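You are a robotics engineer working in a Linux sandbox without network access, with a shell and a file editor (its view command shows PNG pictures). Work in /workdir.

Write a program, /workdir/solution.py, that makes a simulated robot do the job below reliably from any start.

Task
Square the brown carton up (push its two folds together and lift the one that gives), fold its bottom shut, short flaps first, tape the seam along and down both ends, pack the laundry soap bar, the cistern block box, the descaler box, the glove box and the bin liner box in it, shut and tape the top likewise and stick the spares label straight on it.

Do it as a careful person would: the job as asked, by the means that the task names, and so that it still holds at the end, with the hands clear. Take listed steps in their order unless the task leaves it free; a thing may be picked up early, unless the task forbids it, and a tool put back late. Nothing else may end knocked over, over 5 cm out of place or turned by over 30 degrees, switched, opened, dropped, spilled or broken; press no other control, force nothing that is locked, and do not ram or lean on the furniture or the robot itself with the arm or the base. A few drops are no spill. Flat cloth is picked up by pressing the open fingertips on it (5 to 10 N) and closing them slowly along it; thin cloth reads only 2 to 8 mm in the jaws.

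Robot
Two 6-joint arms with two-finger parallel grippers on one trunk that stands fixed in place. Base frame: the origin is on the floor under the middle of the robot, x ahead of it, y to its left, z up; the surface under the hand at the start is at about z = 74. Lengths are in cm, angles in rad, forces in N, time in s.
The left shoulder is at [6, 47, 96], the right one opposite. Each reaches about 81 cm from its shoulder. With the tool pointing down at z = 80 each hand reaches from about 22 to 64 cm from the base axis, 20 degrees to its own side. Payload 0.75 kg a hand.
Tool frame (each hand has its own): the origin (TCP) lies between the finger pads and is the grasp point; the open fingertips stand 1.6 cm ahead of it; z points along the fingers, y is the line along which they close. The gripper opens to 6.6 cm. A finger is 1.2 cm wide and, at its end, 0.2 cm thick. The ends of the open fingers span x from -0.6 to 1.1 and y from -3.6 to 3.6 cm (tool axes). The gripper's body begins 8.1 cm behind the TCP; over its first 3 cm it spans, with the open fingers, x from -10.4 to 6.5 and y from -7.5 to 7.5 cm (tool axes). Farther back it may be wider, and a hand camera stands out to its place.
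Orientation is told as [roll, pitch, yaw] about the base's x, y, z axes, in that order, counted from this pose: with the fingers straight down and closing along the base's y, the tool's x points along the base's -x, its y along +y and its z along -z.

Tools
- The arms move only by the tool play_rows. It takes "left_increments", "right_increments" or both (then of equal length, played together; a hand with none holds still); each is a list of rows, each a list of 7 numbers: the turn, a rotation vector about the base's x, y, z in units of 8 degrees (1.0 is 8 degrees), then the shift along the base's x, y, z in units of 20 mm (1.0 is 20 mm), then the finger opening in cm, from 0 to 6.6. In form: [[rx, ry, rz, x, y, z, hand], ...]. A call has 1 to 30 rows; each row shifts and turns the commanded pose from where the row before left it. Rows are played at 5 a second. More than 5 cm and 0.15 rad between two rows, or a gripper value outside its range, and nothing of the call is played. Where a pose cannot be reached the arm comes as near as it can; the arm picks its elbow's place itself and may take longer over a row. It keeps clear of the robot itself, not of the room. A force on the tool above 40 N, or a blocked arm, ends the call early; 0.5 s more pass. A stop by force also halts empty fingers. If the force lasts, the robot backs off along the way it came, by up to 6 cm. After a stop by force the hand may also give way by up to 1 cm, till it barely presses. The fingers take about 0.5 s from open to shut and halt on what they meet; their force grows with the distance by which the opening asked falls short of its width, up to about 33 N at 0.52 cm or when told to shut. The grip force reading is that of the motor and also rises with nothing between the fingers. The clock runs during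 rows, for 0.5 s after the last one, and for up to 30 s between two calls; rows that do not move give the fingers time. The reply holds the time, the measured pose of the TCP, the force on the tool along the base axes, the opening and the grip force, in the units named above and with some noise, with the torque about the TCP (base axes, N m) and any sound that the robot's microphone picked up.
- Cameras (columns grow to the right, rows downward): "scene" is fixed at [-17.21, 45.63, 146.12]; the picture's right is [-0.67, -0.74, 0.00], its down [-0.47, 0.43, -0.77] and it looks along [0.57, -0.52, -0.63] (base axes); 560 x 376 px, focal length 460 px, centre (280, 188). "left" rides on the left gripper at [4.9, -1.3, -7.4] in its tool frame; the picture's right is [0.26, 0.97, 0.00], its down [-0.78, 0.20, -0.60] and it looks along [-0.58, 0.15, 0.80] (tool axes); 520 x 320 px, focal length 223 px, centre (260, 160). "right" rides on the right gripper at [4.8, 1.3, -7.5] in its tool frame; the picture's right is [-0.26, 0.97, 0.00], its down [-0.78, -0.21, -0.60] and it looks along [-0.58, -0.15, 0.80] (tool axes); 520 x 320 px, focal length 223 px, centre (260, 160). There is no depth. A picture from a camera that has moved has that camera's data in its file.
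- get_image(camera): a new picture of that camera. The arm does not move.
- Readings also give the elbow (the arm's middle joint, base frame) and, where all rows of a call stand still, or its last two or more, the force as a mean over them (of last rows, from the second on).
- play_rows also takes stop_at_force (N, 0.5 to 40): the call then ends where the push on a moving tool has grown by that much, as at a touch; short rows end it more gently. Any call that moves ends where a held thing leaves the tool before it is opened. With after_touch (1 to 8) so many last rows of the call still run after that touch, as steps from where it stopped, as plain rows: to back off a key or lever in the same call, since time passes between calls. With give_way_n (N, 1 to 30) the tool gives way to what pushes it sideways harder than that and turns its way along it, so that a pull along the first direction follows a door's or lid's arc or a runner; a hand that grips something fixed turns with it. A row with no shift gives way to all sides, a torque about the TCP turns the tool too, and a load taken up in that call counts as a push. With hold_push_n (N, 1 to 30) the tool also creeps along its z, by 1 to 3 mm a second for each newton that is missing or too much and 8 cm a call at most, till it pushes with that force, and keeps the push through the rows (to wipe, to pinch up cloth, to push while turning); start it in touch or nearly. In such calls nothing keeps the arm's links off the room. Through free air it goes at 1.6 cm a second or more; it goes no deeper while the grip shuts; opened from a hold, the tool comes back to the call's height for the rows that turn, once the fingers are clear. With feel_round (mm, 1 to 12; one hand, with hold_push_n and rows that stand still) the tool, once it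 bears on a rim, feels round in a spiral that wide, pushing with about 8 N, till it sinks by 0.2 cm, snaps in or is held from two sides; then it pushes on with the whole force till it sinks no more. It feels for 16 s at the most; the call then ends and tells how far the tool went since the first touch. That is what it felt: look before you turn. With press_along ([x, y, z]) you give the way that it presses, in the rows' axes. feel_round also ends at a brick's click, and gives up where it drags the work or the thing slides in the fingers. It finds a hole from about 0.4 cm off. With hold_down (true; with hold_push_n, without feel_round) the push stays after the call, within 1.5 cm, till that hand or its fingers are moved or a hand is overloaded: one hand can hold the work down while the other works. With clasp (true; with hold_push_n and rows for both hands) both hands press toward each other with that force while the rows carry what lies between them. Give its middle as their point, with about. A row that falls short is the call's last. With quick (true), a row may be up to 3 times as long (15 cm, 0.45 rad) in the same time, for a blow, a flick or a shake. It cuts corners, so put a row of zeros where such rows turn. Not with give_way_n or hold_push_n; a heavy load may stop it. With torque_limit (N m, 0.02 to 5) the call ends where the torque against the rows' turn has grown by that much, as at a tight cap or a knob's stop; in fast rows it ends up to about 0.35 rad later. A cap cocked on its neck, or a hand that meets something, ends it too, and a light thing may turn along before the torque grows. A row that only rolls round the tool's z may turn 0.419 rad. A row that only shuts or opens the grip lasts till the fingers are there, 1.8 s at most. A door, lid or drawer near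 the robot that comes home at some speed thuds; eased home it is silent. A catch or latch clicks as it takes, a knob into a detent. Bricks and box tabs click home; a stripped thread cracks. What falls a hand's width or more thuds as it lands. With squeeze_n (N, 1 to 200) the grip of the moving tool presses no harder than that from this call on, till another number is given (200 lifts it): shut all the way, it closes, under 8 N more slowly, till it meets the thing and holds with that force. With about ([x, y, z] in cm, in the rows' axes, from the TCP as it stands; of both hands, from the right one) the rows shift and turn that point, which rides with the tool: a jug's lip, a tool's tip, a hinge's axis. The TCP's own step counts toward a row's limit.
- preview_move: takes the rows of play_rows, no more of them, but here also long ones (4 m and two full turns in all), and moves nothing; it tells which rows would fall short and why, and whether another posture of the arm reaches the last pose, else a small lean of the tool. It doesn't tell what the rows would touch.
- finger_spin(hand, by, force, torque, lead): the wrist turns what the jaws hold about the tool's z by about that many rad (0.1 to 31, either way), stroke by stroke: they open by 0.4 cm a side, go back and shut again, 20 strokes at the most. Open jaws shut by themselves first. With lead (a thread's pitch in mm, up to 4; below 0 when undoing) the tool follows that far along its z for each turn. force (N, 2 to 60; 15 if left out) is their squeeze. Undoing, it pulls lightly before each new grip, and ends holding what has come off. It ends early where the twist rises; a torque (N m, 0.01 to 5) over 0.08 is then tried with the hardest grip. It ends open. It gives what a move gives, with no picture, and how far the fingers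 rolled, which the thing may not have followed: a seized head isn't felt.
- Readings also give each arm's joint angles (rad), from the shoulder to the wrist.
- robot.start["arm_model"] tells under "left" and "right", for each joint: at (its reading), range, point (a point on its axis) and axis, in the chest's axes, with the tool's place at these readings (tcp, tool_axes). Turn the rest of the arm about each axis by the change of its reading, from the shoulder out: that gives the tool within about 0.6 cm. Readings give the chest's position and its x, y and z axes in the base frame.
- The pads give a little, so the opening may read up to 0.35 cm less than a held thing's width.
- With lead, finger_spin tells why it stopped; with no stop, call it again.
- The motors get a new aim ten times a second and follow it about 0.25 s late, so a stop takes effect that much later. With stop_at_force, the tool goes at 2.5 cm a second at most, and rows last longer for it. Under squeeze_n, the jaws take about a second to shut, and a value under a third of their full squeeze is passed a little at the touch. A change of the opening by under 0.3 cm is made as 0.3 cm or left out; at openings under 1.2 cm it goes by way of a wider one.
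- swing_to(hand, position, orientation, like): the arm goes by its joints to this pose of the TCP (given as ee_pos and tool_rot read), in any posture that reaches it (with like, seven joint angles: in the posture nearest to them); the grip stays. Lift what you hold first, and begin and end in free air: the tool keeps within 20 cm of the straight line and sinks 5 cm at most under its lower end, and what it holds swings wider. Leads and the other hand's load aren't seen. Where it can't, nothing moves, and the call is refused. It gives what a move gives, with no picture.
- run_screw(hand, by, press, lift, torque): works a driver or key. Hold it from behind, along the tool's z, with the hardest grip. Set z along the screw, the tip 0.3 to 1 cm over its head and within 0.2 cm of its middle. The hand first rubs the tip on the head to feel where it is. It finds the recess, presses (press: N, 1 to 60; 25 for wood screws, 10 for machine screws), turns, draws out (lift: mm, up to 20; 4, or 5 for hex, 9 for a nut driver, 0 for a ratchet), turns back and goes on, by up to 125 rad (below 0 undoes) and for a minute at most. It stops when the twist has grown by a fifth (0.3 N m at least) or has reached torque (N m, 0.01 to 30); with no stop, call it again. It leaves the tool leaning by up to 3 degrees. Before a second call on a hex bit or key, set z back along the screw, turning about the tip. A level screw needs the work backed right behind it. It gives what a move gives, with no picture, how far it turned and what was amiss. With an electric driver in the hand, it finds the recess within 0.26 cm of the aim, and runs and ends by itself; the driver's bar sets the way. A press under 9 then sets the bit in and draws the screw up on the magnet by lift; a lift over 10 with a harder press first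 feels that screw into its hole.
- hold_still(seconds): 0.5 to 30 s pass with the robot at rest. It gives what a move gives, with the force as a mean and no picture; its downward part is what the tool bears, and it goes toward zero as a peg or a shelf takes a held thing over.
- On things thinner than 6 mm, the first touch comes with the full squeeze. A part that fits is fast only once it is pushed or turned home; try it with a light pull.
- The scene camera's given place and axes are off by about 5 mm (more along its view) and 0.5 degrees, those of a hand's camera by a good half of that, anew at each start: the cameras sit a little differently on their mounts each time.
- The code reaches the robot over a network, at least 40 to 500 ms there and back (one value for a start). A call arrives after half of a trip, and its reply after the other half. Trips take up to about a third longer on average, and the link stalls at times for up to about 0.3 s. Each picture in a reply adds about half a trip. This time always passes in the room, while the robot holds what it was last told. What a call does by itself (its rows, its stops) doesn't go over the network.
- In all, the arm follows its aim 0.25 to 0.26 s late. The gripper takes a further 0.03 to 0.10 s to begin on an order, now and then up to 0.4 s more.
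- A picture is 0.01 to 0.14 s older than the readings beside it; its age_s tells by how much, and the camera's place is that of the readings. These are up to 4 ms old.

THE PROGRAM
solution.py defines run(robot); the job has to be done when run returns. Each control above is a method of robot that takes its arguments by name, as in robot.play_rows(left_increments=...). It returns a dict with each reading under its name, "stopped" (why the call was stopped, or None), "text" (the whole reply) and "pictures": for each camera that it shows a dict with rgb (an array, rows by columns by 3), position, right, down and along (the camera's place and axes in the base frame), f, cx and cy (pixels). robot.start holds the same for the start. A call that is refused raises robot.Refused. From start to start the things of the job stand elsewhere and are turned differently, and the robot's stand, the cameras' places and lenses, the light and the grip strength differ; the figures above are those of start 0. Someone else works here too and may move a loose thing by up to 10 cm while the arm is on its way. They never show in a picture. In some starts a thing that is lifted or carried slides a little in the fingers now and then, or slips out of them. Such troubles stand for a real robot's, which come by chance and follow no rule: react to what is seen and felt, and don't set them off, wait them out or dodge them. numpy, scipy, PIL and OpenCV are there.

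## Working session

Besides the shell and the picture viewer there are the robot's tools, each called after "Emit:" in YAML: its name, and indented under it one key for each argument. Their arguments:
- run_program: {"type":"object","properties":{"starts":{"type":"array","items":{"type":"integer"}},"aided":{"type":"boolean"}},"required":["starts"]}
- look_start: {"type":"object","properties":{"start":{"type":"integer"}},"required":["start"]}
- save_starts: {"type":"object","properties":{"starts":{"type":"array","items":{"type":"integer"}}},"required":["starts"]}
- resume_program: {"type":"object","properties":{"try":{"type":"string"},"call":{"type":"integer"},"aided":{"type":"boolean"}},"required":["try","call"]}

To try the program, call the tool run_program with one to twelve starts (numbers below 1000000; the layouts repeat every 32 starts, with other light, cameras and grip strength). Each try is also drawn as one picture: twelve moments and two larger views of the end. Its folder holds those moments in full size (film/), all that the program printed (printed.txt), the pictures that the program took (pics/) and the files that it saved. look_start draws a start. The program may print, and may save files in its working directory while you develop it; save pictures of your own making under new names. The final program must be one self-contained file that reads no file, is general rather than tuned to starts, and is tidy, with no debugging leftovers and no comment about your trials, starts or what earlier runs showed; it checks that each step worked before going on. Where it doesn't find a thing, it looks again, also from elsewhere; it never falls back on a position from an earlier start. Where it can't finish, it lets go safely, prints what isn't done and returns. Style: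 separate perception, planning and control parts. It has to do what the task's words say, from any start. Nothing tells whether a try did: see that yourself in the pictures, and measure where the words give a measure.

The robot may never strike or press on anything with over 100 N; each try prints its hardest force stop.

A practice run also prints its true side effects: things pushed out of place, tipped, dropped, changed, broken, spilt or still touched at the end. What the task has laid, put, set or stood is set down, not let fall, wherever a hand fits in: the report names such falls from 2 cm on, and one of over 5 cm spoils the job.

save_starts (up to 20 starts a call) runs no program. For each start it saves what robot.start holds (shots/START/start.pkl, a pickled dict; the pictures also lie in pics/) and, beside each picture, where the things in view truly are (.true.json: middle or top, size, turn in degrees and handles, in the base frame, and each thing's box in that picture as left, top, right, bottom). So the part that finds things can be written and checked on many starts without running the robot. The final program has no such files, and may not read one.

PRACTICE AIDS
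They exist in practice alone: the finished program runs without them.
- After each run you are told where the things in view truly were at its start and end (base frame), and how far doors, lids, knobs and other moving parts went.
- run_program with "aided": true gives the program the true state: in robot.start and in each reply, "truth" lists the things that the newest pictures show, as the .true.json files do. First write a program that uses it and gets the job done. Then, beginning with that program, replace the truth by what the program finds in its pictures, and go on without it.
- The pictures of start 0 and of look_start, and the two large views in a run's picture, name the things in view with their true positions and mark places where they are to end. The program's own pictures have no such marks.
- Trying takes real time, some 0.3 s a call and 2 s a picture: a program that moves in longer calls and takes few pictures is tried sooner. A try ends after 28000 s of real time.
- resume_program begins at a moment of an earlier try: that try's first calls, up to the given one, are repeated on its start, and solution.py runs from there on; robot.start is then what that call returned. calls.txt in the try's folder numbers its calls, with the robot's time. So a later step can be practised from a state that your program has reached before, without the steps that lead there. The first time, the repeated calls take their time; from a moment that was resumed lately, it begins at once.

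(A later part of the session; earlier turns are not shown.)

Emit:
run_program:
  starts: [170,171,172,173,174,175,176,177,178,179,180,181]

```text
start 170: the program ran to its end; ended at 1935 s after 762 calls; force stops 0; side effects: none; picture: runs/176_start170/film.png
truly, at the start (base frame, cm): brown carton middle [38.3, -12.6, 74.2], turned -81.0 degrees; laundry soap bar middle [36.8, 33.6, 75.7], turned 66.0 degrees; brown carton inside top [33.6, -13.3, 82.8], turned -81.0 degrees; cistern block box middle [28.8, 13.2, 75.5], turned -10.0 degrees; descaler box middle [25.2, 26.7, 75.8], turned -92.0 degrees; glove box middle [28.2, -46.0, 75.9], turned 1.0 degrees; bin liner box middle [47.2, -48.7, 76.0], turned 1.0 degrees; spares label middle [44.1, 13.5, 81.5], turned -108.0 degrees; label feeder middle [46.5, 12.7, 77.7], turned -108.0 degrees; brown carton left wall middle [37.7, -9.1, 74.9], turned to 2.0 degrees (shut 90.0, open 0.0); brown carton back bottom flap middle [31.3, -30.8, 75.2], turned to 0.0 degrees (shut 90.0, open 0.0); brown carton left bottom flap middle [28.6, -10.5, 74.9], turned to 0.0 degrees (shut 90.0, open 0.0); brown carton left top flap middle [46.9, -7.7, 74.9], turned to 0.0 degrees (shut 90.0, open 0.0); brown carton back wall middle [40.9, -29.3, 75.2], turned to 178.0 degrees (shut 90.0, open 0.0); brown carton front bottom flap middle [28.7, -14.0, 74.2], turned to 0.0 degrees (shut 90.0, open 0.0); brown carton front top flap middle [47.8, -11.1, 74.2], turned to 0.0 degrees (shut 90.0, open 0.0)
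truly, at the end (base frame, cm): brown carton middle [39.6, 2.1, 79.5], turned -3.0 degrees; spares label middle [39.8, -3.2, 85.0], turned -93.0 degrees; red tape gun middle [44.5, -60.7, 76.9], turned 2.0 degrees; brown carton back wall middle [39.4, -15.2, 79.5], turned to 92.2 degrees (shut 90.0, open 0.0); brown carton back top flap middle [39.6, -10.9, 84.8], turned to 90.1 degrees (shut 90.0, open 0.0); brown carton left top flap middle [31.6, -6.0, 84.4], turned to 89.8 degrees (shut 90.0, open 0.0)
truly, parts that move: brown carton left wall turns from 90 (shut) to 0 (open) degrees: 2 at the start, 2 to 135 on the way, 87.8 at the end; brown carton back bottom flap turns from 90 (shut) to 0 (open) degrees: 0 at the start, -2.3 to 90.3 on the way, 90 at the end; brown carton left bottom flap turns from 90 (shut) to 0 (open) degrees: 0 at the start, 0 to 135.7 on the way, 89.7 at the end; brown carton left top flap turns from 90 (shut) to 0 (open) degrees: 0 at the start, -0.9 to 128 on the way, 89.8 at the end; brown carton back wall turns from 90 (shut) to 0 (open) degrees: 178 at the start, 45 to 178 on the way, 92.2 at the end; brown carton front bottom flap turns from 90 (shut) to 0 (open) degrees: 0 at the start, 0 to 90.3 on the way, 90 at the end; brown carton front top flap turns from 90 (shut) to 0 (open) degrees: 0 at the start, -1.4 to 90.1 on the way, 90 at the end; brown carton back top flap turns from 90 (shut) to 0 (open) degrees: 0 at the start, -1.5 to 90.3 on the way, 90.1 at the end
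The carton is packed, taped and labelled.

start 171: the program ran to its end; ended at 2054 s after 785 calls; force stops 0; side effects: none; picture: runs/176_start171/film.png
truly, at the start (base frame, cm): brown carton middle [33.5, -2.5, 74.2], turned -90.0 degrees; laundry soap bar middle [38.3, 36.6, 75.7], turned -145.0 degrees; brown carton inside top [28.8, -2.5, 82.8], turned -90.0 degrees; cistern block box middle [28.0, 20.3, 75.5], turned 158.0 degrees; descaler box middle [23.7, 40.1, 75.8], turned 36.0 degrees; glove box middle [25.0, -37.8, 75.9], turned 1.0 degrees; bin liner box middle [40.8, -34.4, 76.0], turned -179.0 degrees; spares label middle [42.0, 23.0, 81.5], turned -90.0 degrees; label feeder middle [44.6, 23.0, 77.7], turned -90.0 degrees; brown carton front bottom flap middle [23.9, -2.5, 74.2], turned to 0.0 degrees (shut 90.0, open 0.0); brown carton left bottom flap middle [24.3, 1.0, 74.9], turned to 0.0 degrees (shut 90.0, open 0.0); brown carton left wall middle [33.5, 1.0, 74.9], turned to 2.0 degrees (shut 90.0, open 0.0); brown carton back bottom flap middle [23.9, -19.5, 75.2], turned to 0.0 degrees (shut 90.0, open 0.0); brown carton back wall middle [33.5, -19.5, 75.2], turned to 178.0 degrees (shut 90.0, open 0.0); brown carton left top flap middle [42.7, 1.0, 74.9], turned to 0.0 degrees (shut 90.0, open 0.0); brown carton front top flap middle [43.1, -2.5, 74.2], turned to 0.0 degrees (shut 90.0, open 0.0)
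truly, at the end (base frame, cm): brown carton middle [40.0, 2.2, 79.5], turned -3.0 degrees; spares label middle [40.3, -3.5, 85.0], turned -94.0 degrees; red tape gun middle [36.7, -50.8, 76.9], turned 20.0 degrees; label feeder middle [44.6, 23.0, 77.7], turned -90.0 degrees; brown carton back wall middle [39.6, -15.1, 79.5], turned to 92.2 degrees (shut 90.0, open 0.0); brown carton back top flap middle [39.9, -10.8, 84.8], turned to 90.1 degrees (shut 90.0, open 0.0); brown carton left top flap middle [32.0, -5.9, 84.4], turned to 89.8 degrees (shut 90.0, open 0.0)
truly, parts that move: brown carton front bottom flap turns from 90 (shut) to 0 (open) degrees: 0 at the start, 0 to 90.3 on the way, 89.7 at the end; brown carton left bottom flap turns from 90 (shut) to 0 (open) degrees: 0 at the start, 0 to 136.8 on the way, 89.7 at the end; brown carton left wall turns from 90 (shut) to 0 (open) degrees: 2 at the start, 2 to 135 on the way, 87.8 at the end; brown carton back bottom flap turns from 90 (shut) to 0 (open) degrees: 0 at the start, -2.5 to 90.3 on the way, 90 at the end; brown carton back wall turns from 90 (shut) to 0 (open) degrees: 178 at the start, 45 to 178 on the way, 92.2 at the end; brown carton left top flap turns from 90 (shut) to 0 (open) degrees: 0 at the start, -0.4 to 128.8 on the way, 89.8 at the end; brown carton front top flap turns from 90 (shut) to 0 (open) degrees: 0 at the start, -1.5 to 90.3 on the way, 90 at the end; brown carton right wall turns from 90 (shut) to 0 (open) degrees: 2 at the start, 2 to 135 on the way, 87.8 at the end
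Trying again: a move ended early (stopped in row 5 (left hand): the held thing left the tool; the commanded pose is now the measured one).
The carton is packed, taped and labelled.

start 172: the program ran to its end; ended at 1861 s after 732 calls; force stops 0; side effects: none; picture: runs/176_start172/film.png
truly, at the start (base frame, cm): laundry soap bar middle [40.0, 9.5, 75.7], turned 0.0 degrees; brown carton inside top [35.7, -7.0, 82.8], turned -103.0 degrees; cistern block box middle [36.5, 18.9, 75.5], turned 25.0 degrees; descaler box middle [34.3, 32.4, 75.8], turned -139.0 degrees; glove box middle [30.3, -38.9, 75.9], turned -20.0 degrees; bin liner box middle [44.5, -43.5, 76.0], turned -1.0 degrees; spares label middle [51.5, 13.4, 81.5], turned -79.0 degrees; brown carton back wall middle [36.5, -24.6, 75.2], turned to 178.0 degrees (shut 90.0, open 0.0); brown carton back bottom flap middle [27.1, -22.5, 75.2], turned to 0.0 degrees (shut 90.0, open 0.0); brown carton back top flap middle [45.9, -26.7, 75.2], turned to 0.0 degrees (shut 90.0, open 0.0); brown carton left wall middle [41.0, -4.6, 74.9], turned to 2.0 degrees (shut 90.0, open 0.0); brown carton left bottom flap middle [32.0, -2.6, 74.9], turned to 0.0 degrees (shut 90.0, open 0.0); brown carton front bottom flap middle [30.9, -5.9, 74.2], turned to 0.0 degrees (shut 90.0, open 0.0); brown carton front top flap middle [49.7, -10.1, 74.2], turned to 0.0 degrees (shut 90.0, open 0.0); brown carton left top flap middle [50.0, -6.6, 74.9], turned to 0.0 degrees (shut 90.0, open 0.0); label feeder middle [54.0, 13.8, 77.7], turned -79.0 degrees
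truly, at the end (base frame, cm): brown carton middle [39.4, 2.0, 79.5], turned -1.0 degrees; spares label middle [40.5, -3.6, 85.0], turned -91.0 degrees; red tape gun middle [38.4, -57.6, 76.9], turned 13.0 degrees; brown carton back wall middle [39.8, -15.4, 79.5], turned to 92.2 degrees (shut 90.0, open 0.0); brown carton back top flap middle [39.8, -11.1, 84.8], turned to 90.1 degrees (shut 90.0, open 0.0); brown carton left top flap middle [31.7, -6.4, 84.4], turned to 89.8 degrees (shut 90.0, open 0.0)
truly, parts that move: brown carton back wall turns from 90 (shut) to 0 (open) degrees: 178 at the start, 45 to 178 on the way, 92.2 at the end; brown carton back bottom flap turns from 90 (shut) to 0 (open) degrees: 0 at the start, -1.3 to 90.3 on the way, 90 at the end; brown carton back top flap turns from 90 (shut) to 0 (open) degrees: 0 at the start, -1.2 to 90.3 on the way, 90.1 at the end; brown carton left wall turns from 90 (shut) to 0 (open) degrees: 2 at the start, 2 to 135 on the way, 87.8 at the end; brown carton left bottom flap turns from 90 (shut) to 0 (open) degrees: 0 at the start, 0 to 136.8 on the way, 89.7 at the end; brown carton front bottom flap turns from 90 (shut) to 0 (open) degrees: 0 at the start, 0 to 90.3 on the way, 89.8 at the end; brown carton front top flap turns from 90 (shut) to 0 (open) degrees: 0 at the start, -1.4 to 90.1 on the way, 90 at the end; brown carton left top flap turns from 90 (shut) to 0 (open) degrees: 0 at the start, 0 to 128 on the way, 89.8 at the end
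The carton is packed, taped and labelled.

start 173: the program ran to its end; ended at 1888 s after 766 calls; force stops 0; side effects: none; picture: runs/176_start173/film.png
truly, at the start (base frame, cm): laundry soap bar middle [50.8, 20.6, 75.7], turned -175.0 degrees; brown carton inside top [39.0, 0.3, 82.8], turned -95.0 degrees; cistern block box middle [53.3, 31.7, 75.5], turned 3.0 degrees; descaler box middle [41.0, 39.2, 75.8], turned 173.0 degrees; glove box middle [43.3, -32.2, 75.9], turned -3.0 degrees; bin liner box middle [58.6, -32.6, 76.0], turned 1.0 degrees; spares label middle [65.0, 26.9, 81.5], turned -97.0 degrees; brown carton back bottom flap middle [32.8, -16.2, 75.2], turned to 0.0 degrees (shut 90.0, open 0.0); brown carton right bottom flap middle [32.9, -19.8, 74.5], turned to -0.0 degrees (shut 90.0, open 0.0); brown carton back wall middle [42.4, -17.0, 75.2], turned to 178.0 degrees (shut 90.0, open 0.0); brown carton front bottom flap middle [34.1, 0.7, 74.2], turned to 0.0 degrees (shut 90.0, open 0.0); brown carton left bottom flap middle [34.8, 4.2, 74.9], turned to 0.0 degrees (shut 90.0, open 0.0); brown carton back top flap middle [52.0, -17.8, 75.2], turned to 0.0 degrees (shut 90.0, open 0.0); brown carton left wall middle [44.0, 3.4, 74.9], turned to 2.0 degrees (shut 90.0, open 0.0); brown carton front top flap middle [53.3, -0.8, 74.2], turned to 0.0 degrees (shut 90.0, open 0.0); brown carton left top flap middle [53.2, 2.7, 74.9], turned to 0.0 degrees (shut 90.0, open 0.0)
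truly, at the end (base frame, cm): brown carton middle [40.7, 0.5, 79.5], turned -5.0 degrees; spares label middle [40.4, -6.2, 85.1], turned -95.0 degrees; brown carton back wall middle [39.9, -16.8, 79.5], turned to 92.1 degrees (shut 90.0, open 0.0); brown carton back top flap middle [40.2, -12.5, 84.8], turned to 90.1 degrees (shut 90.0, open 0.0); red tape gun middle [59.7, -49.4, 76.9], turned -20.0 degrees; brown carton left top flap middle [32.4, -7.4, 84.4], turned to 89.8 degrees (shut 90.0, open 0.0)
truly, parts that move: brown carton back bottom flap turns from 90 (shut) to 0 (open) degrees: 0 at the start, -2.4 to 90.3 on the way, 90 at the end; brown carton right bottom flap turns from 90 (shut) to 0 (open) degrees: -0 at the start, -0.2 to 135.4 on the way, 89.8 at the end; brown carton back wall turns from 90 (shut) to 0 (open) degrees: 178 at the start, 45 to 178 on the way, 92.1 at the end; brown carton front bottom flap turns from 90 (shut) to 0 (open) degrees: 0 at the start, 0 to 90.3 on the way, 89.8 at the end; brown carton left bottom flap turns from 90 (shut) to 0 (open) degrees: 0 at the start, 0 to 132.8 on the way, 89.7 at the end; brown carton back top flap turns from 90 (shut) to 0 (open) degrees: 0 at the start, -1.2 to 90.3 on the way, 90.1 at the end; brown carton left wall turns from 90 (shut) to 0 (open) degrees: 2 at the start, 2 to 135 on the way, 87.9 at the end; brown carton front top flap turns from 90 (shut) to 0 (open) degrees: 0 at the start, -1.1 to 89.9 on the way, 89.9 at the end
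The carton is packed, taped and labelled.

start 174: the program ran to its end; ended at 2043 s after 742 calls; force stops 0; side effects: none; picture: runs/176_start174/film.png
truly, at the start (base frame, cm): brown carton middle [45.1, -4.2, 74.2], turned -84.0 degrees; laundry soap bar middle [40.0, 16.4, 75.7], turned -21.0 degrees; brown carton inside top [40.4, -4.7, 82.8], turned -84.0 degrees; cistern block box middle [49.1, 40.6, 75.5], turned -62.0 degrees; descaler box middle [36.6, 42.1, 75.8], turned -1.0 degrees; glove box middle [41.3, -36.7, 75.9], turned 7.0 degrees; bin liner box middle [60.5, -37.4, 76.0], turned -8.0 degrees; spares label middle [51.8, 19.6, 81.5], turned -91.0 degrees; brown carton back bottom flap middle [37.1, -22.1, 75.2], turned to 0.0 degrees (shut 90.0, open 0.0); brown carton back wall middle [46.7, -21.1, 75.2], turned to 178.0 degrees (shut 90.0, open 0.0); brown carton front bottom flap middle [35.5, -5.2, 74.2], turned to 0.0 degrees (shut 90.0, open 0.0); brown carton left bottom flap middle [35.5, -1.6, 74.9], turned to 0.0 degrees (shut 90.0, open 0.0); brown carton left wall middle [44.7, -0.7, 74.9], turned to 2.0 degrees (shut 90.0, open 0.0); brown carton back top flap middle [56.3, -20.2, 75.2], turned to 0.0 degrees (shut 90.0, open 0.0); label feeder middle [54.4, 19.5, 77.7], turned -91.0 degrees; brown carton front top flap middle [54.7, -3.3, 74.2], turned to 0.0 degrees (shut 90.0, open 0.0)
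truly, at the end (base frame, cm): brown carton middle [40.1, 0.8, 79.5], turned -2.0 degrees; spares label middle [40.5, -4.8, 85.0], turned -92.0 degrees; red tape gun middle [49.8, -52.2, 76.9], turned -13.0 degrees; brown carton back wall middle [40.0, -16.6, 79.5], turned to 91.8 degrees (shut 90.0, open 0.0); brown carton back top flap middle [40.1, -12.2, 84.8], turned to 90.1 degrees (shut 90.0, open 0.0); brown carton left top flap middle [32.2, -7.5, 84.4], turned to 89.8 degrees (shut 90.0, open 0.0)
truly, parts that move: brown carton back bottom flap turns from 90 (shut) to 0 (open) degrees: 0 at the start, -2 to 90.3 on the way, 90 at the end; brown carton back wall turns from 90 (shut) to 0 (open) degrees: 178 at the start, 45 to 178 on the way, 91.8 at the end; brown carton front bottom flap turns from 90 (shut) to 0 (open) degrees: 0 at the start, 0 to 90.3 on the way, 90 at the end; brown carton left bottom flap turns from 90 (shut) to 0 (open) degrees: 0 at the start, 0 to 132.3 on the way, 89.7 at the end; brown carton left wall turns from 90 (shut) to 0 (open) degrees: 2 at the start, 2 to 135 on the way, 88.2 at the end; brown carton back top flap turns from 90 (shut) to 0 (open) degrees: 0 at the start, -1.7 to 90.3 on the way, 90.1 at the end; brown carton front top flap turns from 90 (shut) to 0 (open) degrees: 0 at the start, -0.9 to 89.6 on the way, 89.6 at the end; brown carton left top flap turns from 90 (shut) to 0 (open) degrees: 0 at the start, -1 to 127.2 on the way, 89.8 at the end
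The carton is packed, taped and labelled.

start 175: the program ran to its end; ended at 1898 s after 765 calls; force stops 0; side effects: none; picture: runs/176_start175/film.png
truly, at the start (base frame, cm): brown carton middle [41.7, -5.9, 74.2], turned -65.0 degrees; laundry soap bar middle [40.5, 34.4, 75.7], turned -8.0 degrees; brown carton inside top [37.5, -7.9, 82.8], turned -65.0 degrees; cistern block box middle [43.8, 17.5, 75.5], turned 105.0 degrees; descaler box middle [33.1, 15.8, 75.8], turned -149.0 degrees; glove box middle [34.5, -40.7, 75.9], turned -17.0 degrees; bin liner box middle [56.4, -38.0, 76.0], turned 28.0 degrees; spares label middle [57.6, 14.2, 81.5], turned -80.0 degrees; brown carton left wall middle [40.2, -2.8, 74.9], turned to 2.0 degrees (shut 90.0, open 0.0); brown carton left bottom flap middle [31.9, -6.7, 74.9], turned to 0.0 degrees (shut 90.0, open 0.0); brown carton left top flap middle [48.6, 1.2, 74.9], turned to 0.0 degrees (shut 90.0, open 0.0); brown carton front bottom flap middle [33.0, -10.0, 74.2], turned to 0.0 degrees (shut 90.0, open 0.0); brown carton front top flap middle [50.4, -1.8, 74.2], turned to 0.0 degrees (shut 90.0, open 0.0); brown carton back bottom flap middle [40.3, -25.4, 75.2], turned to 0.0 degrees (shut 90.0, open 0.0); label feeder middle [60.2, 14.6, 77.7], turned -80.0 degrees; brown carton back wall middle [49.0, -21.3, 75.2], turned to 178.0 degrees (shut 90.0, open 0.0)
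truly, at the end (base frame, cm): brown carton middle [39.5, 1.9, 79.5], turned -2.0 degrees; spares label middle [40.2, -4.0, 85.0], turned -92.0 degrees; red tape gun middle [45.1, -57.5, 76.9], turned 8.0 degrees; brown carton back wall middle [39.4, -15.5, 79.5], turned to 92.3 degrees (shut 90.0, open 0.0); brown carton back top flap middle [39.6, -11.2, 84.8], turned to 90.1 degrees (shut 90.0, open 0.0); brown carton left top flap middle [31.6, -6.3, 84.4], turned to 89.8 degrees (shut 90.0, open 0.0)
truly, parts that move: brown carton left wall turns from 90 (shut) to 0 (open) degrees: 2 at the start, 2 to 135 on the way, 87.7 at the end; brown carton left bottom flap turns from 90 (shut) to 0 (open) degrees: 0 at the start, 0 to 139.5 on the way, 89.7 at the end; brown carton left top flap turns from 90 (shut) to 0 (open) degrees: 0 at the start, -0.9 to 130 on the way, 89.8 at the end; brown carton front bottom flap turns from 90 (shut) to 0 (open) degrees: 0 at the start, -1.3 to 90.3 on the way, 90 at the end; brown carton front top flap turns from 90 (shut) to 0 (open) degrees: 0 at the start, -1.3 to 90.3 on the way, 89.7 at the end; brown carton back bottom flap turns from 90 (shut) to 0 (open) degrees: 0 at the start, -2.6 to 90.3 on the way, 90 at the end; brown carton back wall turns from 90 (shut) to 0 (open) degrees: 178 at the start, 45 to 178 on the way, 92.3 at the end; brown carton back top flap turns from 90 (shut) to 0 (open) degrees: 0 at the start, -1.1 to 90.3 on the way, 90.1 at the end
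The carton is packed, taped and labelled.

start 176: the program ran to its end; ended at 1908 s after 767 calls; force stops 0; side effects: none; picture: runs/176_start176/film.png
truly, at the start (base frame, cm): brown carton middle [49.5, -14.8, 74.2], turned -99.0 degrees; laundry soap bar middle [40.3, 4.0, 75.7], turned -179.0 degrees; brown carton inside top [44.8, -14.1, 82.8], turned -99.0 degrees; cistern block box middle [58.8, 28.7, 75.5], turned -158.0 degrees; descaler box middle [37.9, 13.5, 75.8], turned 30.0 degrees; glove box middle [42.0, -47.4, 75.9], turned -8.0 degrees; bin liner box middle [60.6, -48.6, 76.0], turned -9.0 degrees; spares label middle [54.4, 9.3, 81.5], turned -83.0 degrees; brown carton back bottom flap middle [37.3, -30.1, 75.2], turned to 0.0 degrees (shut 90.0, open 0.0); brown carton back wall middle [46.8, -31.6, 75.2], turned to 178.0 degrees (shut 90.0, open 0.0); brown carton left bottom flap middle [40.9, -9.9, 74.9], turned to 0.0 degrees (shut 90.0, open 0.0); label feeder middle [57.0, 9.6, 77.7], turned -83.0 degrees; brown carton front bottom flap middle [39.9, -13.3, 74.2], turned to 0.0 degrees (shut 90.0, open 0.0); brown carton back top flap middle [56.3, -33.1, 75.2], turned to 0.0 degrees (shut 90.0, open 0.0); brown carton left wall middle [50.0, -11.4, 74.9], turned to 2.0 degrees (shut 90.0, open 0.0); brown carton front top flap middle [59.0, -16.3, 74.2], turned to 0.0 degrees (shut 90.0, open 0.0)
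truly, at the end (base frame, cm): brown carton middle [40.8, 3.2, 79.5], turned -8.0 degrees; spares label middle [54.4, 9.3, 81.5], turned -83.0 degrees; brown carton back top flap middle [39.2, -10.6, 87.4], turned to 53.0 degrees (shut 90.0, open 0.0); brown carton back wall middle [38.8, -14.0, 79.5], turned to 91.4 degrees (shut 90.0, open 0.0); red tape gun middle [44.9, -75.2, 76.7], turned 127.0 degrees
truly, parts that move: brown carton back bottom flap turns from 90 (shut) to 0 (open) degrees: 0 at the start, -1.5 to 90.3 on the way, 90.1 at the end; brown carton back wall turns from 90 (shut) to 0 (open) degrees: 178 at the start, 45 to 178 on the way, 91.4 at the end; brown carton left bottom flap turns from 90 (shut) to 0 (open) degrees: 0 at the start, 0 to 134.1 on the way, 89.7 at the end; brown carton front bottom flap turns from 90 (shut) to 0 (open) degrees: 0 at the start, -0.8 to 90.3 on the way, 90 at the end; brown carton back top flap turns from 90 (shut) to 0 (open) degrees: 0 at the start, -1.2 to 90.3 on the way, 53 at the end; brown carton left wall turns from 90 (shut) to 0 (open) degrees: 2 at the start, 2 to 135 on the way, 88.6 at the end; brown carton front top flap turns from 90 (shut) to 0 (open) degrees: 0 at the start, -1.4 to 90 on the way, 53 at the end; brown carton left top flap turns from 90 (shut) to 0 (open) degrees: 0 at the start, -1.1 to 130.5 on the way, 88.5 at the end
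Trying again: the right arm is held up on its way.
Given up: the fingers do not get round the tape gun. Not done: fold and tape the long top flaps; lay the tape gun down; put the carton in reach for the label; stick the label on; see that the label is straight; leave the tape gun as it lay.

start 177: the program ran to its end; ended at 2353 s after 870 calls; force stops 0; side effects: none; picture: runs/176_start177/film.png
truly, at the start (base frame, cm): laundry soap bar middle [28.7, 15.6, 75.7], turned 16.0 degrees; brown carton inside top [34.5, -3.3, 82.8], turned -92.0 degrees; cistern block box middle [29.6, 24.8, 75.5], turned -6.0 degrees; descaler box middle [28.2, 36.1, 75.8], turned 2.0 degrees; glove box middle [27.2, -36.6, 75.9], turned -17.0 degrees; bin liner box middle [43.1, -38.4, 76.0], turned -26.0 degrees; spares label middle [43.8, 22.4, 81.5], turned -111.0 degrees; brown carton back wall middle [38.7, -20.4, 75.2], turned to 178.0 degrees (shut 90.0, open 0.0); brown carton right wall middle [38.6, -24.0, 74.5], turned to 2.0 degrees (shut 90.0, open 0.0); brown carton back bottom flap middle [29.1, -20.2, 75.2], turned to 0.0 degrees (shut 90.0, open 0.0); brown carton right bottom flap middle [29.4, -23.7, 74.5], turned to -0.0 degrees (shut 90.0, open 0.0); brown carton back top flap middle [48.4, -20.7, 75.2], turned to 0.0 degrees (shut 90.0, open 0.0); brown carton right top flap middle [47.9, -24.2, 74.5], turned to -0.0 degrees (shut 90.0, open 0.0); brown carton front bottom flap middle [29.6, -3.2, 74.2], turned to 0.0 degrees (shut 90.0, open 0.0); brown carton left wall middle [39.3, 0.1, 74.9], turned to 2.0 degrees (shut 90.0, open 0.0); brown carton front top flap middle [48.9, -3.7, 74.2], turned to 0.0 degrees (shut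 90.0, open 0.0)
truly, at the end (base frame, cm): brown carton middle [41.0, 1.3, 79.5], turned -4.0 degrees; spares label middle [40.7, -4.2, 85.0], turned -93.0 degrees; red tape gun middle [42.9, -53.0, 76.9], turned 15.0 degrees; label feeder middle [46.2, 21.5, 77.7], turned -111.0 degrees; brown carton back wall middle [40.4, -16.0, 79.5], turned to 91.9 degrees (shut 90.0, open 0.0); brown carton back top flap middle [40.7, -11.7, 84.8], turned to 90.1 degrees (shut 90.0, open 0.0); brown carton left top flap middle [32.9, -6.7, 84.4], turned to 89.8 degrees (shut 90.0, open 0.0)
truly, parts that move: brown carton back wall turns from 90 (shut) to 0 (open) degrees: 178 at the start, 45 to 178 on the way, 91.9 at the end; brown carton right wall turns from 90 (shut) to 0 (open) degrees: 2 at the start, 2 to 135 on the way, 88.1 at the end; brown carton back bottom flap turns from 90 (shut) to 0 (open) degrees: 0 at the start, -1.6 to 90.3 on the way, 90 at the end; brown carton right bottom flap turns from 90 (shut) to 0 (open) degrees: -0 at the start, -0.6 to 136.2 on the way, 89.7 at the end; brown carton back top flap turns from 90 (shut) to 0 (open) degrees: 0 at the start, -1.2 to 90.3 on the way, 90.1 at the end; brown carton right top flap turns from 90 (shut) to 0 (open) degrees: -0 at the start, -0 to 125.1 on the way, 89.8 at the end; brown carton front bottom flap turns from 90 (shut) to 0 (open) degrees: 0 at the start, 0 to 90.3 on the way, 89.8 at the end; brown carton left wall turns from 90 (shut) to 0 (open) degrees: 2 at the start, 2 to 135 on the way, 88.1 at the end
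Trying again: a move ended early (stopped in row 5 (left hand): the held thing left the tool; the commanded pose is now the measured one).
Trying again: the right arm is held up on its way.
The carton is packed, taped and labelled.

start 178: the program ran to its end; ended at 553 s after 245 calls; force stops 0; side effects: bin liner box was let fall 3 cm into its place; picture: runs/176_start178/film.png
truly, at the start (base frame, cm): brown carton middle [46.0, 0.0, 74.2], turned -95.0 degrees; laundry soap bar middle [44.7, 21.2, 75.7], turned -174.0 degrees; brown carton inside top [41.3, 0.5, 82.8], turned -95.0 degrees; cistern block box middle [35.8, 31.3, 75.5], turned 108.0 degrees; descaler box middle [43.3, 43.6, 75.8], turned 97.0 degrees; glove box middle [35.7, -32.5, 75.9], turned -13.0 degrees; bin liner box middle [50.1, -35.0, 76.0], turned -4.0 degrees; spares label middle [58.8, 33.4, 81.5], turned -118.0 degrees; brown carton back bottom flap middle [34.8, -16.0, 75.2], turned to 0.0 degrees (shut 90.0, open 0.0); brown carton right bottom flap middle [34.9, -19.5, 74.5], turned to -0.0 degrees (shut 90.0, open 0.0); brown carton back wall middle [44.4, -16.9, 75.2], turned to 178.0 degrees (shut 90.0, open 0.0); brown carton right wall middle [44.1, -20.4, 74.5], turned to 2.0 degrees (shut 90.0, open 0.0); brown carton front bottom flap middle [36.4, 0.9, 74.2], turned to 0.0 degrees (shut 90.0, open 0.0); brown carton left bottom flap middle [37.1, 4.4, 74.9], turned to 0.0 degrees (shut 90.0, open 0.0); brown carton left wall middle [46.3, 3.5, 74.9], turned to 2.0 degrees (shut 90.0, open 0.0); brown carton back top flap middle [54.0, -17.8, 75.2], turned to 0.0 degrees (shut 90.0, open 0.0)
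truly, at the end (base frame, cm): laundry soap bar middle [33.4, 46.0, 75.7], turned 89.0 degrees; brown carton inside top [41.3, 0.5, 82.8], turned -95.0 degrees; cistern block box middle [35.8, 31.3, 75.5], turned 108.0 degrees; descaler box middle [43.3, 43.6, 75.8], turned 97.0 degrees; glove box middle [41.7, -64.0, 75.9], turned 5.0 degrees; bin liner box middle [51.0, -42.6, 81.6], turned 1.0 degrees; spares label middle [58.8, 33.4, 81.5], turned -118.0 degrees; red tape gun middle [48.4, -47.4, 76.9], turned 1.0 degrees; brown carton right bottom flap middle [34.9, -19.5, 74.5], turned to -0.0 degrees (shut 90.0, open 0.0); brown carton right wall middle [44.1, -20.4, 74.5], turned to 2.0 degrees (shut 90.0, open 0.0); brown carton back bottom flap middle [34.8, -16.0, 75.2], turned to 0.0 degrees (shut 90.0, open 0.0); brown carton back wall middle [44.4, -16.9, 75.2], turned to 178.0 degrees (shut 90.0, open 0.0); label feeder middle [61.1, 32.2, 77.7], turned -118.0 degrees
truly, parts that move: brown carton back bottom flap turns from 90 (shut) to 0 (open) degrees: 0 at the start, 0 to 0 on the way, 0 at the end; brown carton right bottom flap turns from 90 (shut) to 0 (open) degrees: -0 at the start, -0 to -0 on the way, -0 at the end; brown carton back wall turns from 90 (shut) to 0 (open) degrees: 178 at the start, 178 to 178 on the way, 178 at the end; brown carton right wall turns from 90 (shut) to 0 (open) degrees: 2 at the start, 2 to 2 on the way, 2 at the end; brown carton front bottom flap turns from 90 (shut) to 0 (open) degrees: 0 at the start, 0 to 0 on the way, 0 at the end; brown carton left bottom flap turns from 90 (shut) to 0 (open) degrees: 0 at the start, 0 to 0 on the way, 0 at the end; brown carton left wall turns from 90 (shut) to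 0 (open) degrees: 2 at the start, 2 to 2 on the way, 2 at the end; brown carton back top flap turns from 90 (shut) to 0 (open) degrees: 0 at the start, 0 to 0 on the way, 0 at the end
Trying again: the right arm is held up on its way.
Given up: the fingers do not get round the bin liner box. Not done: square the carton up; stand it on end; fold the near bottom flap; fold the far bottom flap; fold and tape the long bottom flaps; lay the tape gun down; tip it over; set it upright; pack the laundry soap bar; pack the cistern block box; pack the descaler box; pack the glove box; pack the bin liner box; fold the near top flap; fold the far top flap; fold and tape the long top flaps; lay the tape gun down; put the carton in reach for the label; stick the label on; see that the label is straight; leave the tape gun as it lay.

start 179: the program ran to its end; ended at 1920 s after 752 calls; force stops 0; side effects: none; picture: runs/176_start179/film.png
truly, at the start (base frame, cm): brown carton middle [43.5, -12.5, 74.2], turned -90.0 degrees; laundry soap bar middle [35.0, 5.5, 75.7], turned -2.0 degrees; brown carton inside top [38.8, -12.5, 82.8], turned -90.0 degrees; cistern block box middle [35.0, 14.0, 75.5], turned 3.0 degrees; descaler box middle [41.0, 29.2, 75.8], turned 66.0 degrees; glove box middle [35.0, -47.8, 75.9], turned 1.0 degrees; bin liner box middle [50.0, -47.8, 76.0], turned -2.0 degrees; spares label middle [52.0, 13.0, 81.5], turned -90.0 degrees; brown carton left bottom flap middle [34.3, -9.0, 74.9], turned to 0.0 degrees (shut 90.0, open 0.0); brown carton back bottom flap middle [33.9, -29.5, 75.2], turned to 0.0 degrees (shut 90.0, open 0.0); brown carton back wall middle [43.5, -29.5, 75.2], turned to 178.0 degrees (shut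 90.0, open 0.0); brown carton front bottom flap middle [33.9, -12.5, 74.2], turned to 0.0 degrees (shut 90.0, open 0.0); brown carton left wall middle [43.5, -9.0, 74.9], turned to 2.0 degrees (shut 90.0, open 0.0); brown carton back top flap middle [53.1, -29.5, 75.2], turned to 0.0 degrees (shut 90.0, open 0.0); label feeder middle [54.6, 13.0, 77.7], turned -90.0 degrees; brown carton left top flap middle [52.7, -9.0, 74.9], turned to 0.0 degrees (shut 90.0, open 0.0)
truly, at the end (base frame, cm): brown carton middle [39.6, 2.3, 79.5], turned -3.0 degrees; spares label middle [40.6, -3.6, 85.0], turned -94.0 degrees; red tape gun middle [46.2, -60.1, 76.9], turned 3.0 degrees; brown carton back wall middle [39.3, -15.1, 79.5], turned to 92.0 degrees (shut 90.0, open 0.0); brown carton back top flap middle [39.6, -10.8, 84.8], turned to 90.1 degrees (shut 90.0, open 0.0); brown carton left top flap middle [31.6, -5.9, 84.4], turned to 89.8 degrees (shut 90.0, open 0.0)
truly, parts that move: brown carton left bottom flap turns from 90 (shut) to 0 (open) degrees: 0 at the start, 0 to 135 on the way, 89.7 at the end; brown carton back bottom flap turns from 90 (shut) to 0 (open) degrees: 0 at the start, -2.3 to 90.3 on the way, 90.1 at the end; brown carton back wall turns from 90 (shut) to 0 (open) degrees: 178 at the start, 45 to 178 on the way, 92 at the end; brown carton front bottom flap turns from 90 (shut) to 0 (open) degrees: 0 at the start, 0 to 90.3 on the way, 90.2 at the end; brown carton left wall turns from 90 (shut) to 0 (open) degrees: 2 at the start, 2 to 135 on the way, 88 at the end; brown carton back top flap turns from 90 (shut) to 0 (open) degrees: 0 at the start, -1.3 to 90.3 on the way, 90.1 at the end; brown carton left top flap turns from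 90 (shut) to 0 (open) degrees: 0 at the start, -1.4 to 128.5 on the way, 89.8 at the end; brown carton front top flap turns from 90 (shut) to 0 (open) degrees: 0 at the start, -1.4 to 90.3 on the way, 90.1 at the end
The carton is packed, taped and labelled.

start 180: the program ran to its end; ended at 1848 s after 745 calls; force stops 0; side effects: none; picture: runs/176_start180/film.png
truly, at the start (base frame, cm): brown carton middle [35.0, -0.4, 74.2], turned -101.0 degrees; laundry soap bar middle [31.8, 22.2, 75.7], turned -26.0 degrees; brown carton inside top [30.3, 0.5, 82.8], turned -101.0 degrees; cistern block box middle [27.4, 36.3, 75.5], turned 111.0 degrees; descaler box middle [38.1, 44.2, 75.8], turned -16.0 degrees; glove box middle [33.3, -33.5, 75.9], turned -20.0 degrees; bin liner box middle [61.3, -32.0, 76.0], turned 21.0 degrees; spares label middle [50.6, 23.2, 81.5], turned -58.0 degrees; brown carton back wall middle [31.9, -17.1, 75.2], turned to 178.0 degrees (shut 90.0, open 0.0); brown carton left wall middle [35.6, 3.1, 74.9], turned to 2.0 degrees (shut 90.0, open 0.0); label feeder middle [52.8, 24.6, 77.7], turned -58.0 degrees; brown carton back top flap middle [41.3, -18.9, 75.2], turned to 0.0 degrees (shut 90.0, open 0.0); brown carton back bottom flap middle [22.4, -15.3, 75.2], turned to 0.0 degrees (shut 90.0, open 0.0); brown carton front top flap middle [44.4, -2.2, 74.2], turned to 0.0 degrees (shut 90.0, open 0.0); brown carton front bottom flap middle [25.5, 1.4, 74.2], turned to 0.0 degrees (shut 90.0, open 0.0); brown carton left top flap middle [44.7, 1.4, 74.9], turned to 0.0 degrees (shut 90.0, open 0.0)
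truly, at the end (base frame, cm): brown carton middle [40.1, 2.2, 79.5], turned -5.0 degrees; spares label middle [40.0, -3.2, 85.0], turned -94.0 degrees; red tape gun middle [43.3, -49.6, 76.9], turned -8.0 degrees; brown carton back wall middle [39.3, -15.1, 79.5], turned to 92.3 degrees (shut 90.0, open 0.0); label feeder middle [52.8, 24.6, 77.7], turned -58.0 degrees; brown carton back top flap middle [39.7, -10.8, 84.8], turned to 90.1 degrees (shut 90.0, open 0.0)
truly, parts that move: brown carton back wall turns from 90 (shut) to 0 (open) degrees: 178 at the start, 45 to 178 on the way, 92.3 at the end; brown carton left wall turns from 90 (shut) to 0 (open) degrees: 2 at the start, 2 to 135 on the way, 87.7 at the end; brown carton back top flap turns from 90 (shut) to 0 (open) degrees: 0 at the start, -1.9 to 90.3 on the way, 90.1 at the end; brown carton back bottom flap turns from 90 (shut) to 0 (open) degrees: 0 at the start, -1.8 to 90.3 on the way, 90 at the end; brown carton front top flap turns from 90 (shut) to 0 (open) degrees: 0 at the start, -1.4 to 90.3 on the way, 90.1 at the end; brown carton front bottom flap turns from 90 (shut) to 0 (open) degrees: 0 at the start, 0 to 90.3 on the way, 90 at the end; brown carton left top flap turns from 90 (shut) to 0 (open) degrees: 0 at the start, -0.3 to 126.9 on the way, 89.8 at the end; brown carton left bottom flap turns from 90 (shut) to 0 (open) degrees: 0 at the start, 0 to 134.8 on the way, 89.7 at the end
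The carton is packed, taped and labelled.

start 181: the program ran to its end; ended at 1881 s after 727 calls; force stops 0; side effects: none; picture: runs/176_start181/film.png
truly, at the start (base frame, cm): brown carton middle [38.3, -3.8, 74.2], turned -97.0 degrees; laundry soap bar middle [29.2, 15.7, 75.7], turned 0.0 degrees; brown carton inside top [33.6, -3.2, 82.8], turned -97.0 degrees; cistern block box middle [29.4, 25.2, 75.5], turned 17.0 degrees; descaler box middle [33.5, 36.7, 75.8], turned 158.0 degrees; glove box middle [28.0, -35.6, 75.9], turned -5.0 degrees; bin liner box middle [52.7, -36.5, 76.0], turned 11.0 degrees; spares label middle [54.8, 21.3, 81.5], turned -78.0 degrees; brown carton back wall middle [36.2, -20.7, 75.2], turned to 178.0 degrees (shut 90.0, open 0.0); brown carton back bottom flap middle [26.7, -19.5, 75.2], turned to 0.0 degrees (shut 90.0, open 0.0); brown carton front bottom flap middle [28.7, -2.6, 74.2], turned to 0.0 degrees (shut 90.0, open 0.0); brown carton left wall middle [38.7, -0.3, 74.9], turned to 2.0 degrees (shut 90.0, open 0.0); brown carton left bottom flap middle [29.5, 0.8, 74.9], turned to 0.0 degrees (shut 90.0, open 0.0); brown carton back top flap middle [45.8, -21.8, 75.2], turned to 0.0 degrees (shut 90.0, open 0.0); brown carton front top flap middle [47.8, -5.0, 74.2], turned to 0.0 degrees (shut 90.0, open 0.0); brown carton left top flap middle [47.9, -1.4, 74.9], turned to 0.0 degrees (shut 90.0, open 0.0)
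truly, at the end (base frame, cm): brown carton middle [39.5, 2.3, 79.5], turned -2.0 degrees; spares label middle [40.0, -3.4, 85.0], turned -91.0 degrees; red tape gun middle [42.6, -54.7, 76.9], turned 8.0 degrees; brown carton back wall middle [39.6, -15.1, 79.5], turned to 92.2 degrees (shut 90.0, open 0.0); brown carton back top flap middle [39.7, -10.7, 84.8], turned to 90.1 degrees (shut 90.0, open 0.0); brown carton left top flap middle [31.7, -6.0, 84.4], turned to 89.8 degrees (shut 90.0, open 0.0)
truly, parts that move: brown carton back wall turns from 90 (shut) to 0 (open) degrees: 178 at the start, 45 to 178 on the way, 92.2 at the end; brown carton back bottom flap turns from 90 (shut) to 0 (open) degrees: 0 at the start, -1.8 to 90.3 on the way, 90 at the end; brown carton front bottom flap turns from 90 (shut) to 0 (open) degrees: 0 at the start, -1.3 to 90.3 on the way, 90 at the end; brown carton left wall turns from 90 (shut) to 0 (open) degrees: 2 at the start, 2 to 135 on the way, 87.8 at the end; brown carton left bottom flap turns from 90 (shut) to 0 (open) degrees: 0 at the start, 0 to 137.2 on the way, 89.7 at the end; brown carton back top flap turns from 90 (shut) to 0 (open) degrees: 0 at the start, -2.5 to 90.3 on the way, 90.1 at the end; brown carton front top flap turns from 90 (shut) to 0 (open) degrees: 0 at the start, -1.4 to 90.3 on the way, 90 at the end; brown carton left top flap turns from 90 (shut) to 0 (open) degrees: 0 at the start, -0.4 to 128.7 on the way, 89.8 at the end
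The carton is packed, taped and labelled.
```

```bash
cd /workdir; cp solution.py keep/176.py; cp -r src keep/src176; ls; ls -d tries/* 2>/dev/null | tail -5; cat src/[a-f]*_*.py | cmp - solution.py && echo same
```

```text
dev
keep
pics
runs
shots
solution.py
src
start0
v
same
```

```bash
cd /workdir; ls runs | tail -14; for d in runs/176*176 runs/176*178; do echo $d; ls $d; tail -8 $d/printed.txt; ls $d/pics | tail -14; tail -12 $d/calls.txt | cut -c1-200; done; cat dev/b; cat dev/mkstate.py; cat dev/tops.py
```

```text
174_start161
175_start160
176_start170
176_start171
176_start172
176_start173
176_start174
176_start175
176_start176
176_start177
176_start178
176_start179
176_start180
176_start181
runs/176_start176
calls.txt
film
film.png
pics
printed.txt
solution.py
Trying again: the right arm is held up on its way.
Given up: the fingers do not get round the tape gun. Not done: fold and tape the long top flaps; lay the tape gun down; put the carton in reach for the label; stick the label on; see that the label is straight; leave the tape gun as it lay.
791_right.json
791_right.png
792_scene.json
792_scene.png
794_right.json
794_right.png
797_right.json
797_right.png
800_right.json
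800_right.png
802_right.json
802_right.png
803_scene.json
803_scene.png
756 1880.0 s get_image
757 1880.3 s get_image
758 1883.2 s play_rows
759 1885.0 s play_rows
760 1886.1 s play_rows
761 1888.4 s play_rows
762 1890.1 s play_rows
763 1891.2 s play_rows
764 1895.0 s play_rows
765 1896.4 s swing_to
766 1903.1 s play_rows
767 1907.5 s play_rows
runs/176_start178
calls.txt
film
film.png
pics
printed.txt
solution.py
Trying again: the right arm is held up on its way.
Given up: the fingers do not get round the bin liner box. Not done: square the carton up; stand it on end; fold the near bottom flap; fold the far bottom flap; fold and tape the long bottom flaps; lay the tape gun down; tip it over; set it upright; pack the laundry soap bar; pack the cistern block box; pack the descaler box; pack the glove box; pack the bin liner box; fold the near top flap; fold the far top flap; fold and tape the long top flaps; lay the tape gun down; put the carton in reach for the label; stick the label on; see that the label is straight; leave the tape gun as it lay.
260_right.json
260_right.png
262_right.json
262_right.png
263_scene.json
263_scene.png
265_right.json
265_right.png
267_right.json
267_right.png
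269_right.json
269_right.png
270_scene.json
270_scene.png
234 535.1 s get_image
235 537.4 s play_rows
236 537.5 s get_image
237 537.7 s get_image
238 540.3 s play_rows
239 542.0 s play_rows
240 543.0 s play_rows
241 545.2 s play_rows
242 546.9 s play_rows
243 547.9 s play_rows
244 549.5 s play_rows
245 552.6 s play_rows
#!/bin/bash
# b [k] [RUN CALL]
rm -f /workdir/v/a.png
cd /workdir; if [ "$1" = k ]; then shift; else cat > src/exp.py; fi
python3 - $1 $2 > /tmp/state.py <<'P'
import sys,glob,pickle,base64
st=None; n=int(sys.argv[2]) if len(sys.argv)>2 else 0
if n:
    try:
        f=open(sorted(glob.glob(f'runs/{sys.argv[1]}*'))[0]+'/states.pkl','rb')
        while st is None:
            k,s=pickle.load(f)
            if k==n: st=base64.b64encode(s).decode()
    except (OSError,EOFError): print('no state',file=sys.stderr)
print(f'\nFROM={n}; STATE={st!r}; VERB=0')
print("STEPS='park pack slide_flat square_up stand_up carry shut_and_tape fold_short_flap shut_long_flaps fetch_gun topple_gun settle_gun take_gun lay_gun tape_seam stick_label'.split()")
P
cat src/[a-f]*_*.py /tmp/state.py src/dev.py src/exp.py src/devend.py > solution.py
python3 dev/names.py solution.py
# mkstate RUN CALL pic pic pic : state for a clean run, at the moment the top flaps are held shut
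exec(open('/workdir/dev/S.py').read())
from PIL import Image
run,call=sys.argv[1],int(sys.argv[2]); d=rundir(run)
ref=[(v.name,v.given.p,v.q) for v in next(fits('172_start148',FLAT))[2][0]]
k=[int(l.split()[0]) for l in open(rundir('172_start148')+'/log.txt') if 'take_gun' in l][-1]
J,T=state('172_start148',k)
def V(n):
    f=f'{d}/pics/{n}'; j=json.load(open(f+'.json')); j['rgb']=np.array(Image.open(f+'.png').convert('RGB')); cam=n.split('_')[1]; v=View(cam,j,None)
    if cam!='scene':
        t=v.given.frame(camera_mount(cam).inverse); Q=postures(cam,Pose(t.p,t.R,0)); r=min([r for r in ref if r[0]==cam],key=lambda r:np.linalg.norm(r[1]-v.p))
        v.q=min(Q,key=lambda q:np.abs(q-r[2]).sum()) if Q else r[2]
    return v
names=sorted([os.path.basename(f)[:-4] for f in glob.glob(d+'/pics/*.png') if '/000_' not in f],key=lambda s:int(s.split('_')[0]))
n=next(i for i,s in enumerate(names) if 'scene' in s)+1
views=[V(s) for s in names[:n]]; C,spots=calibrate(views); views=[C.correct(v) for v in views]
W={c:table_colour([v for v in views if v.name==c]) for c in (*HANDS,'scene')}; views=[v.balance(W[v.name]) for v in views]
w=J.world; lab=find_label(views); guess=w.things[CARTON]
w.things={FEEDER:lab,LEAFLET:find_leaflet(spots),GUN:find_gun(views),LABEL:lab}; w.table=find_table(views)
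J.places=carton_places(w); J.places[GUN]=w.things[GUN]; J.eyes.white=W; J.body.calibration=C
for a in J.arm.values(): a.calibration=C
w.things[CARTON]=c=find_carton([guess],[floor_ignored(C.correct(V(s)).balance(W[s.split('_')[1]]),w.near_edge) for s in sys.argv[3:]])
print(n,{h:np.degrees(C.offset[h]) for h in HANDS},c.p,c.yaw,c.flaps,w.near_edge,w.things[GUN].p,w.things[LEAFLET].p,w.table.p,w.table.size)
class _P(pickle.Pickler):
    def persistent_id(s,o):
        if isinstance(o,type) and o.__module__==Frame.__module__: return o.__name__
J.body.robot='SPY'
class _Q(_P):
    def persistent_id(s,o): return '_spy' if isinstance(o,str) and o=='SPY' else _P.persistent_id(s,o)
J.body.reply={}
f=io.BytesIO(); _Q(f).dump((J,T)); pickle.dump((call,zlib.compress(f.getvalue())),open(d+'/states.pkl','wb'))
"""tops RUN: rectified last overhead view of each start (uncalibrated)"""
exec(open('/workdir/dev/S.py').read())
from PIL import Image
ims=[];names=[]
for d in sorted(glob.glob(f'/workdir/runs/{sys.argv[1]}_*')):
    P=sorted(glob.glob(d+'/pics/*_scene.png'),key=lambda x:int(os.path.basename(x).split('_')[0]))
    f=P[-2][:-4]; j=json.load(open(f+'.json')); j['rgb']=np.array(Image.open(f+'.png').convert('RGB')); v=View('scene',j,None)
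    c=v.project(vec(39,-7,81)).astype(int); ims.append(cv2.resize(v.rgb[max(c[1]-80,0):c[1]+80,c[0]-95:c[0]+95],None,fx=2,fy=2,interpolation=cv2.INTER_CUBIC)); names.append(os.path.basename(d))
show(ims,4,1,names)
```

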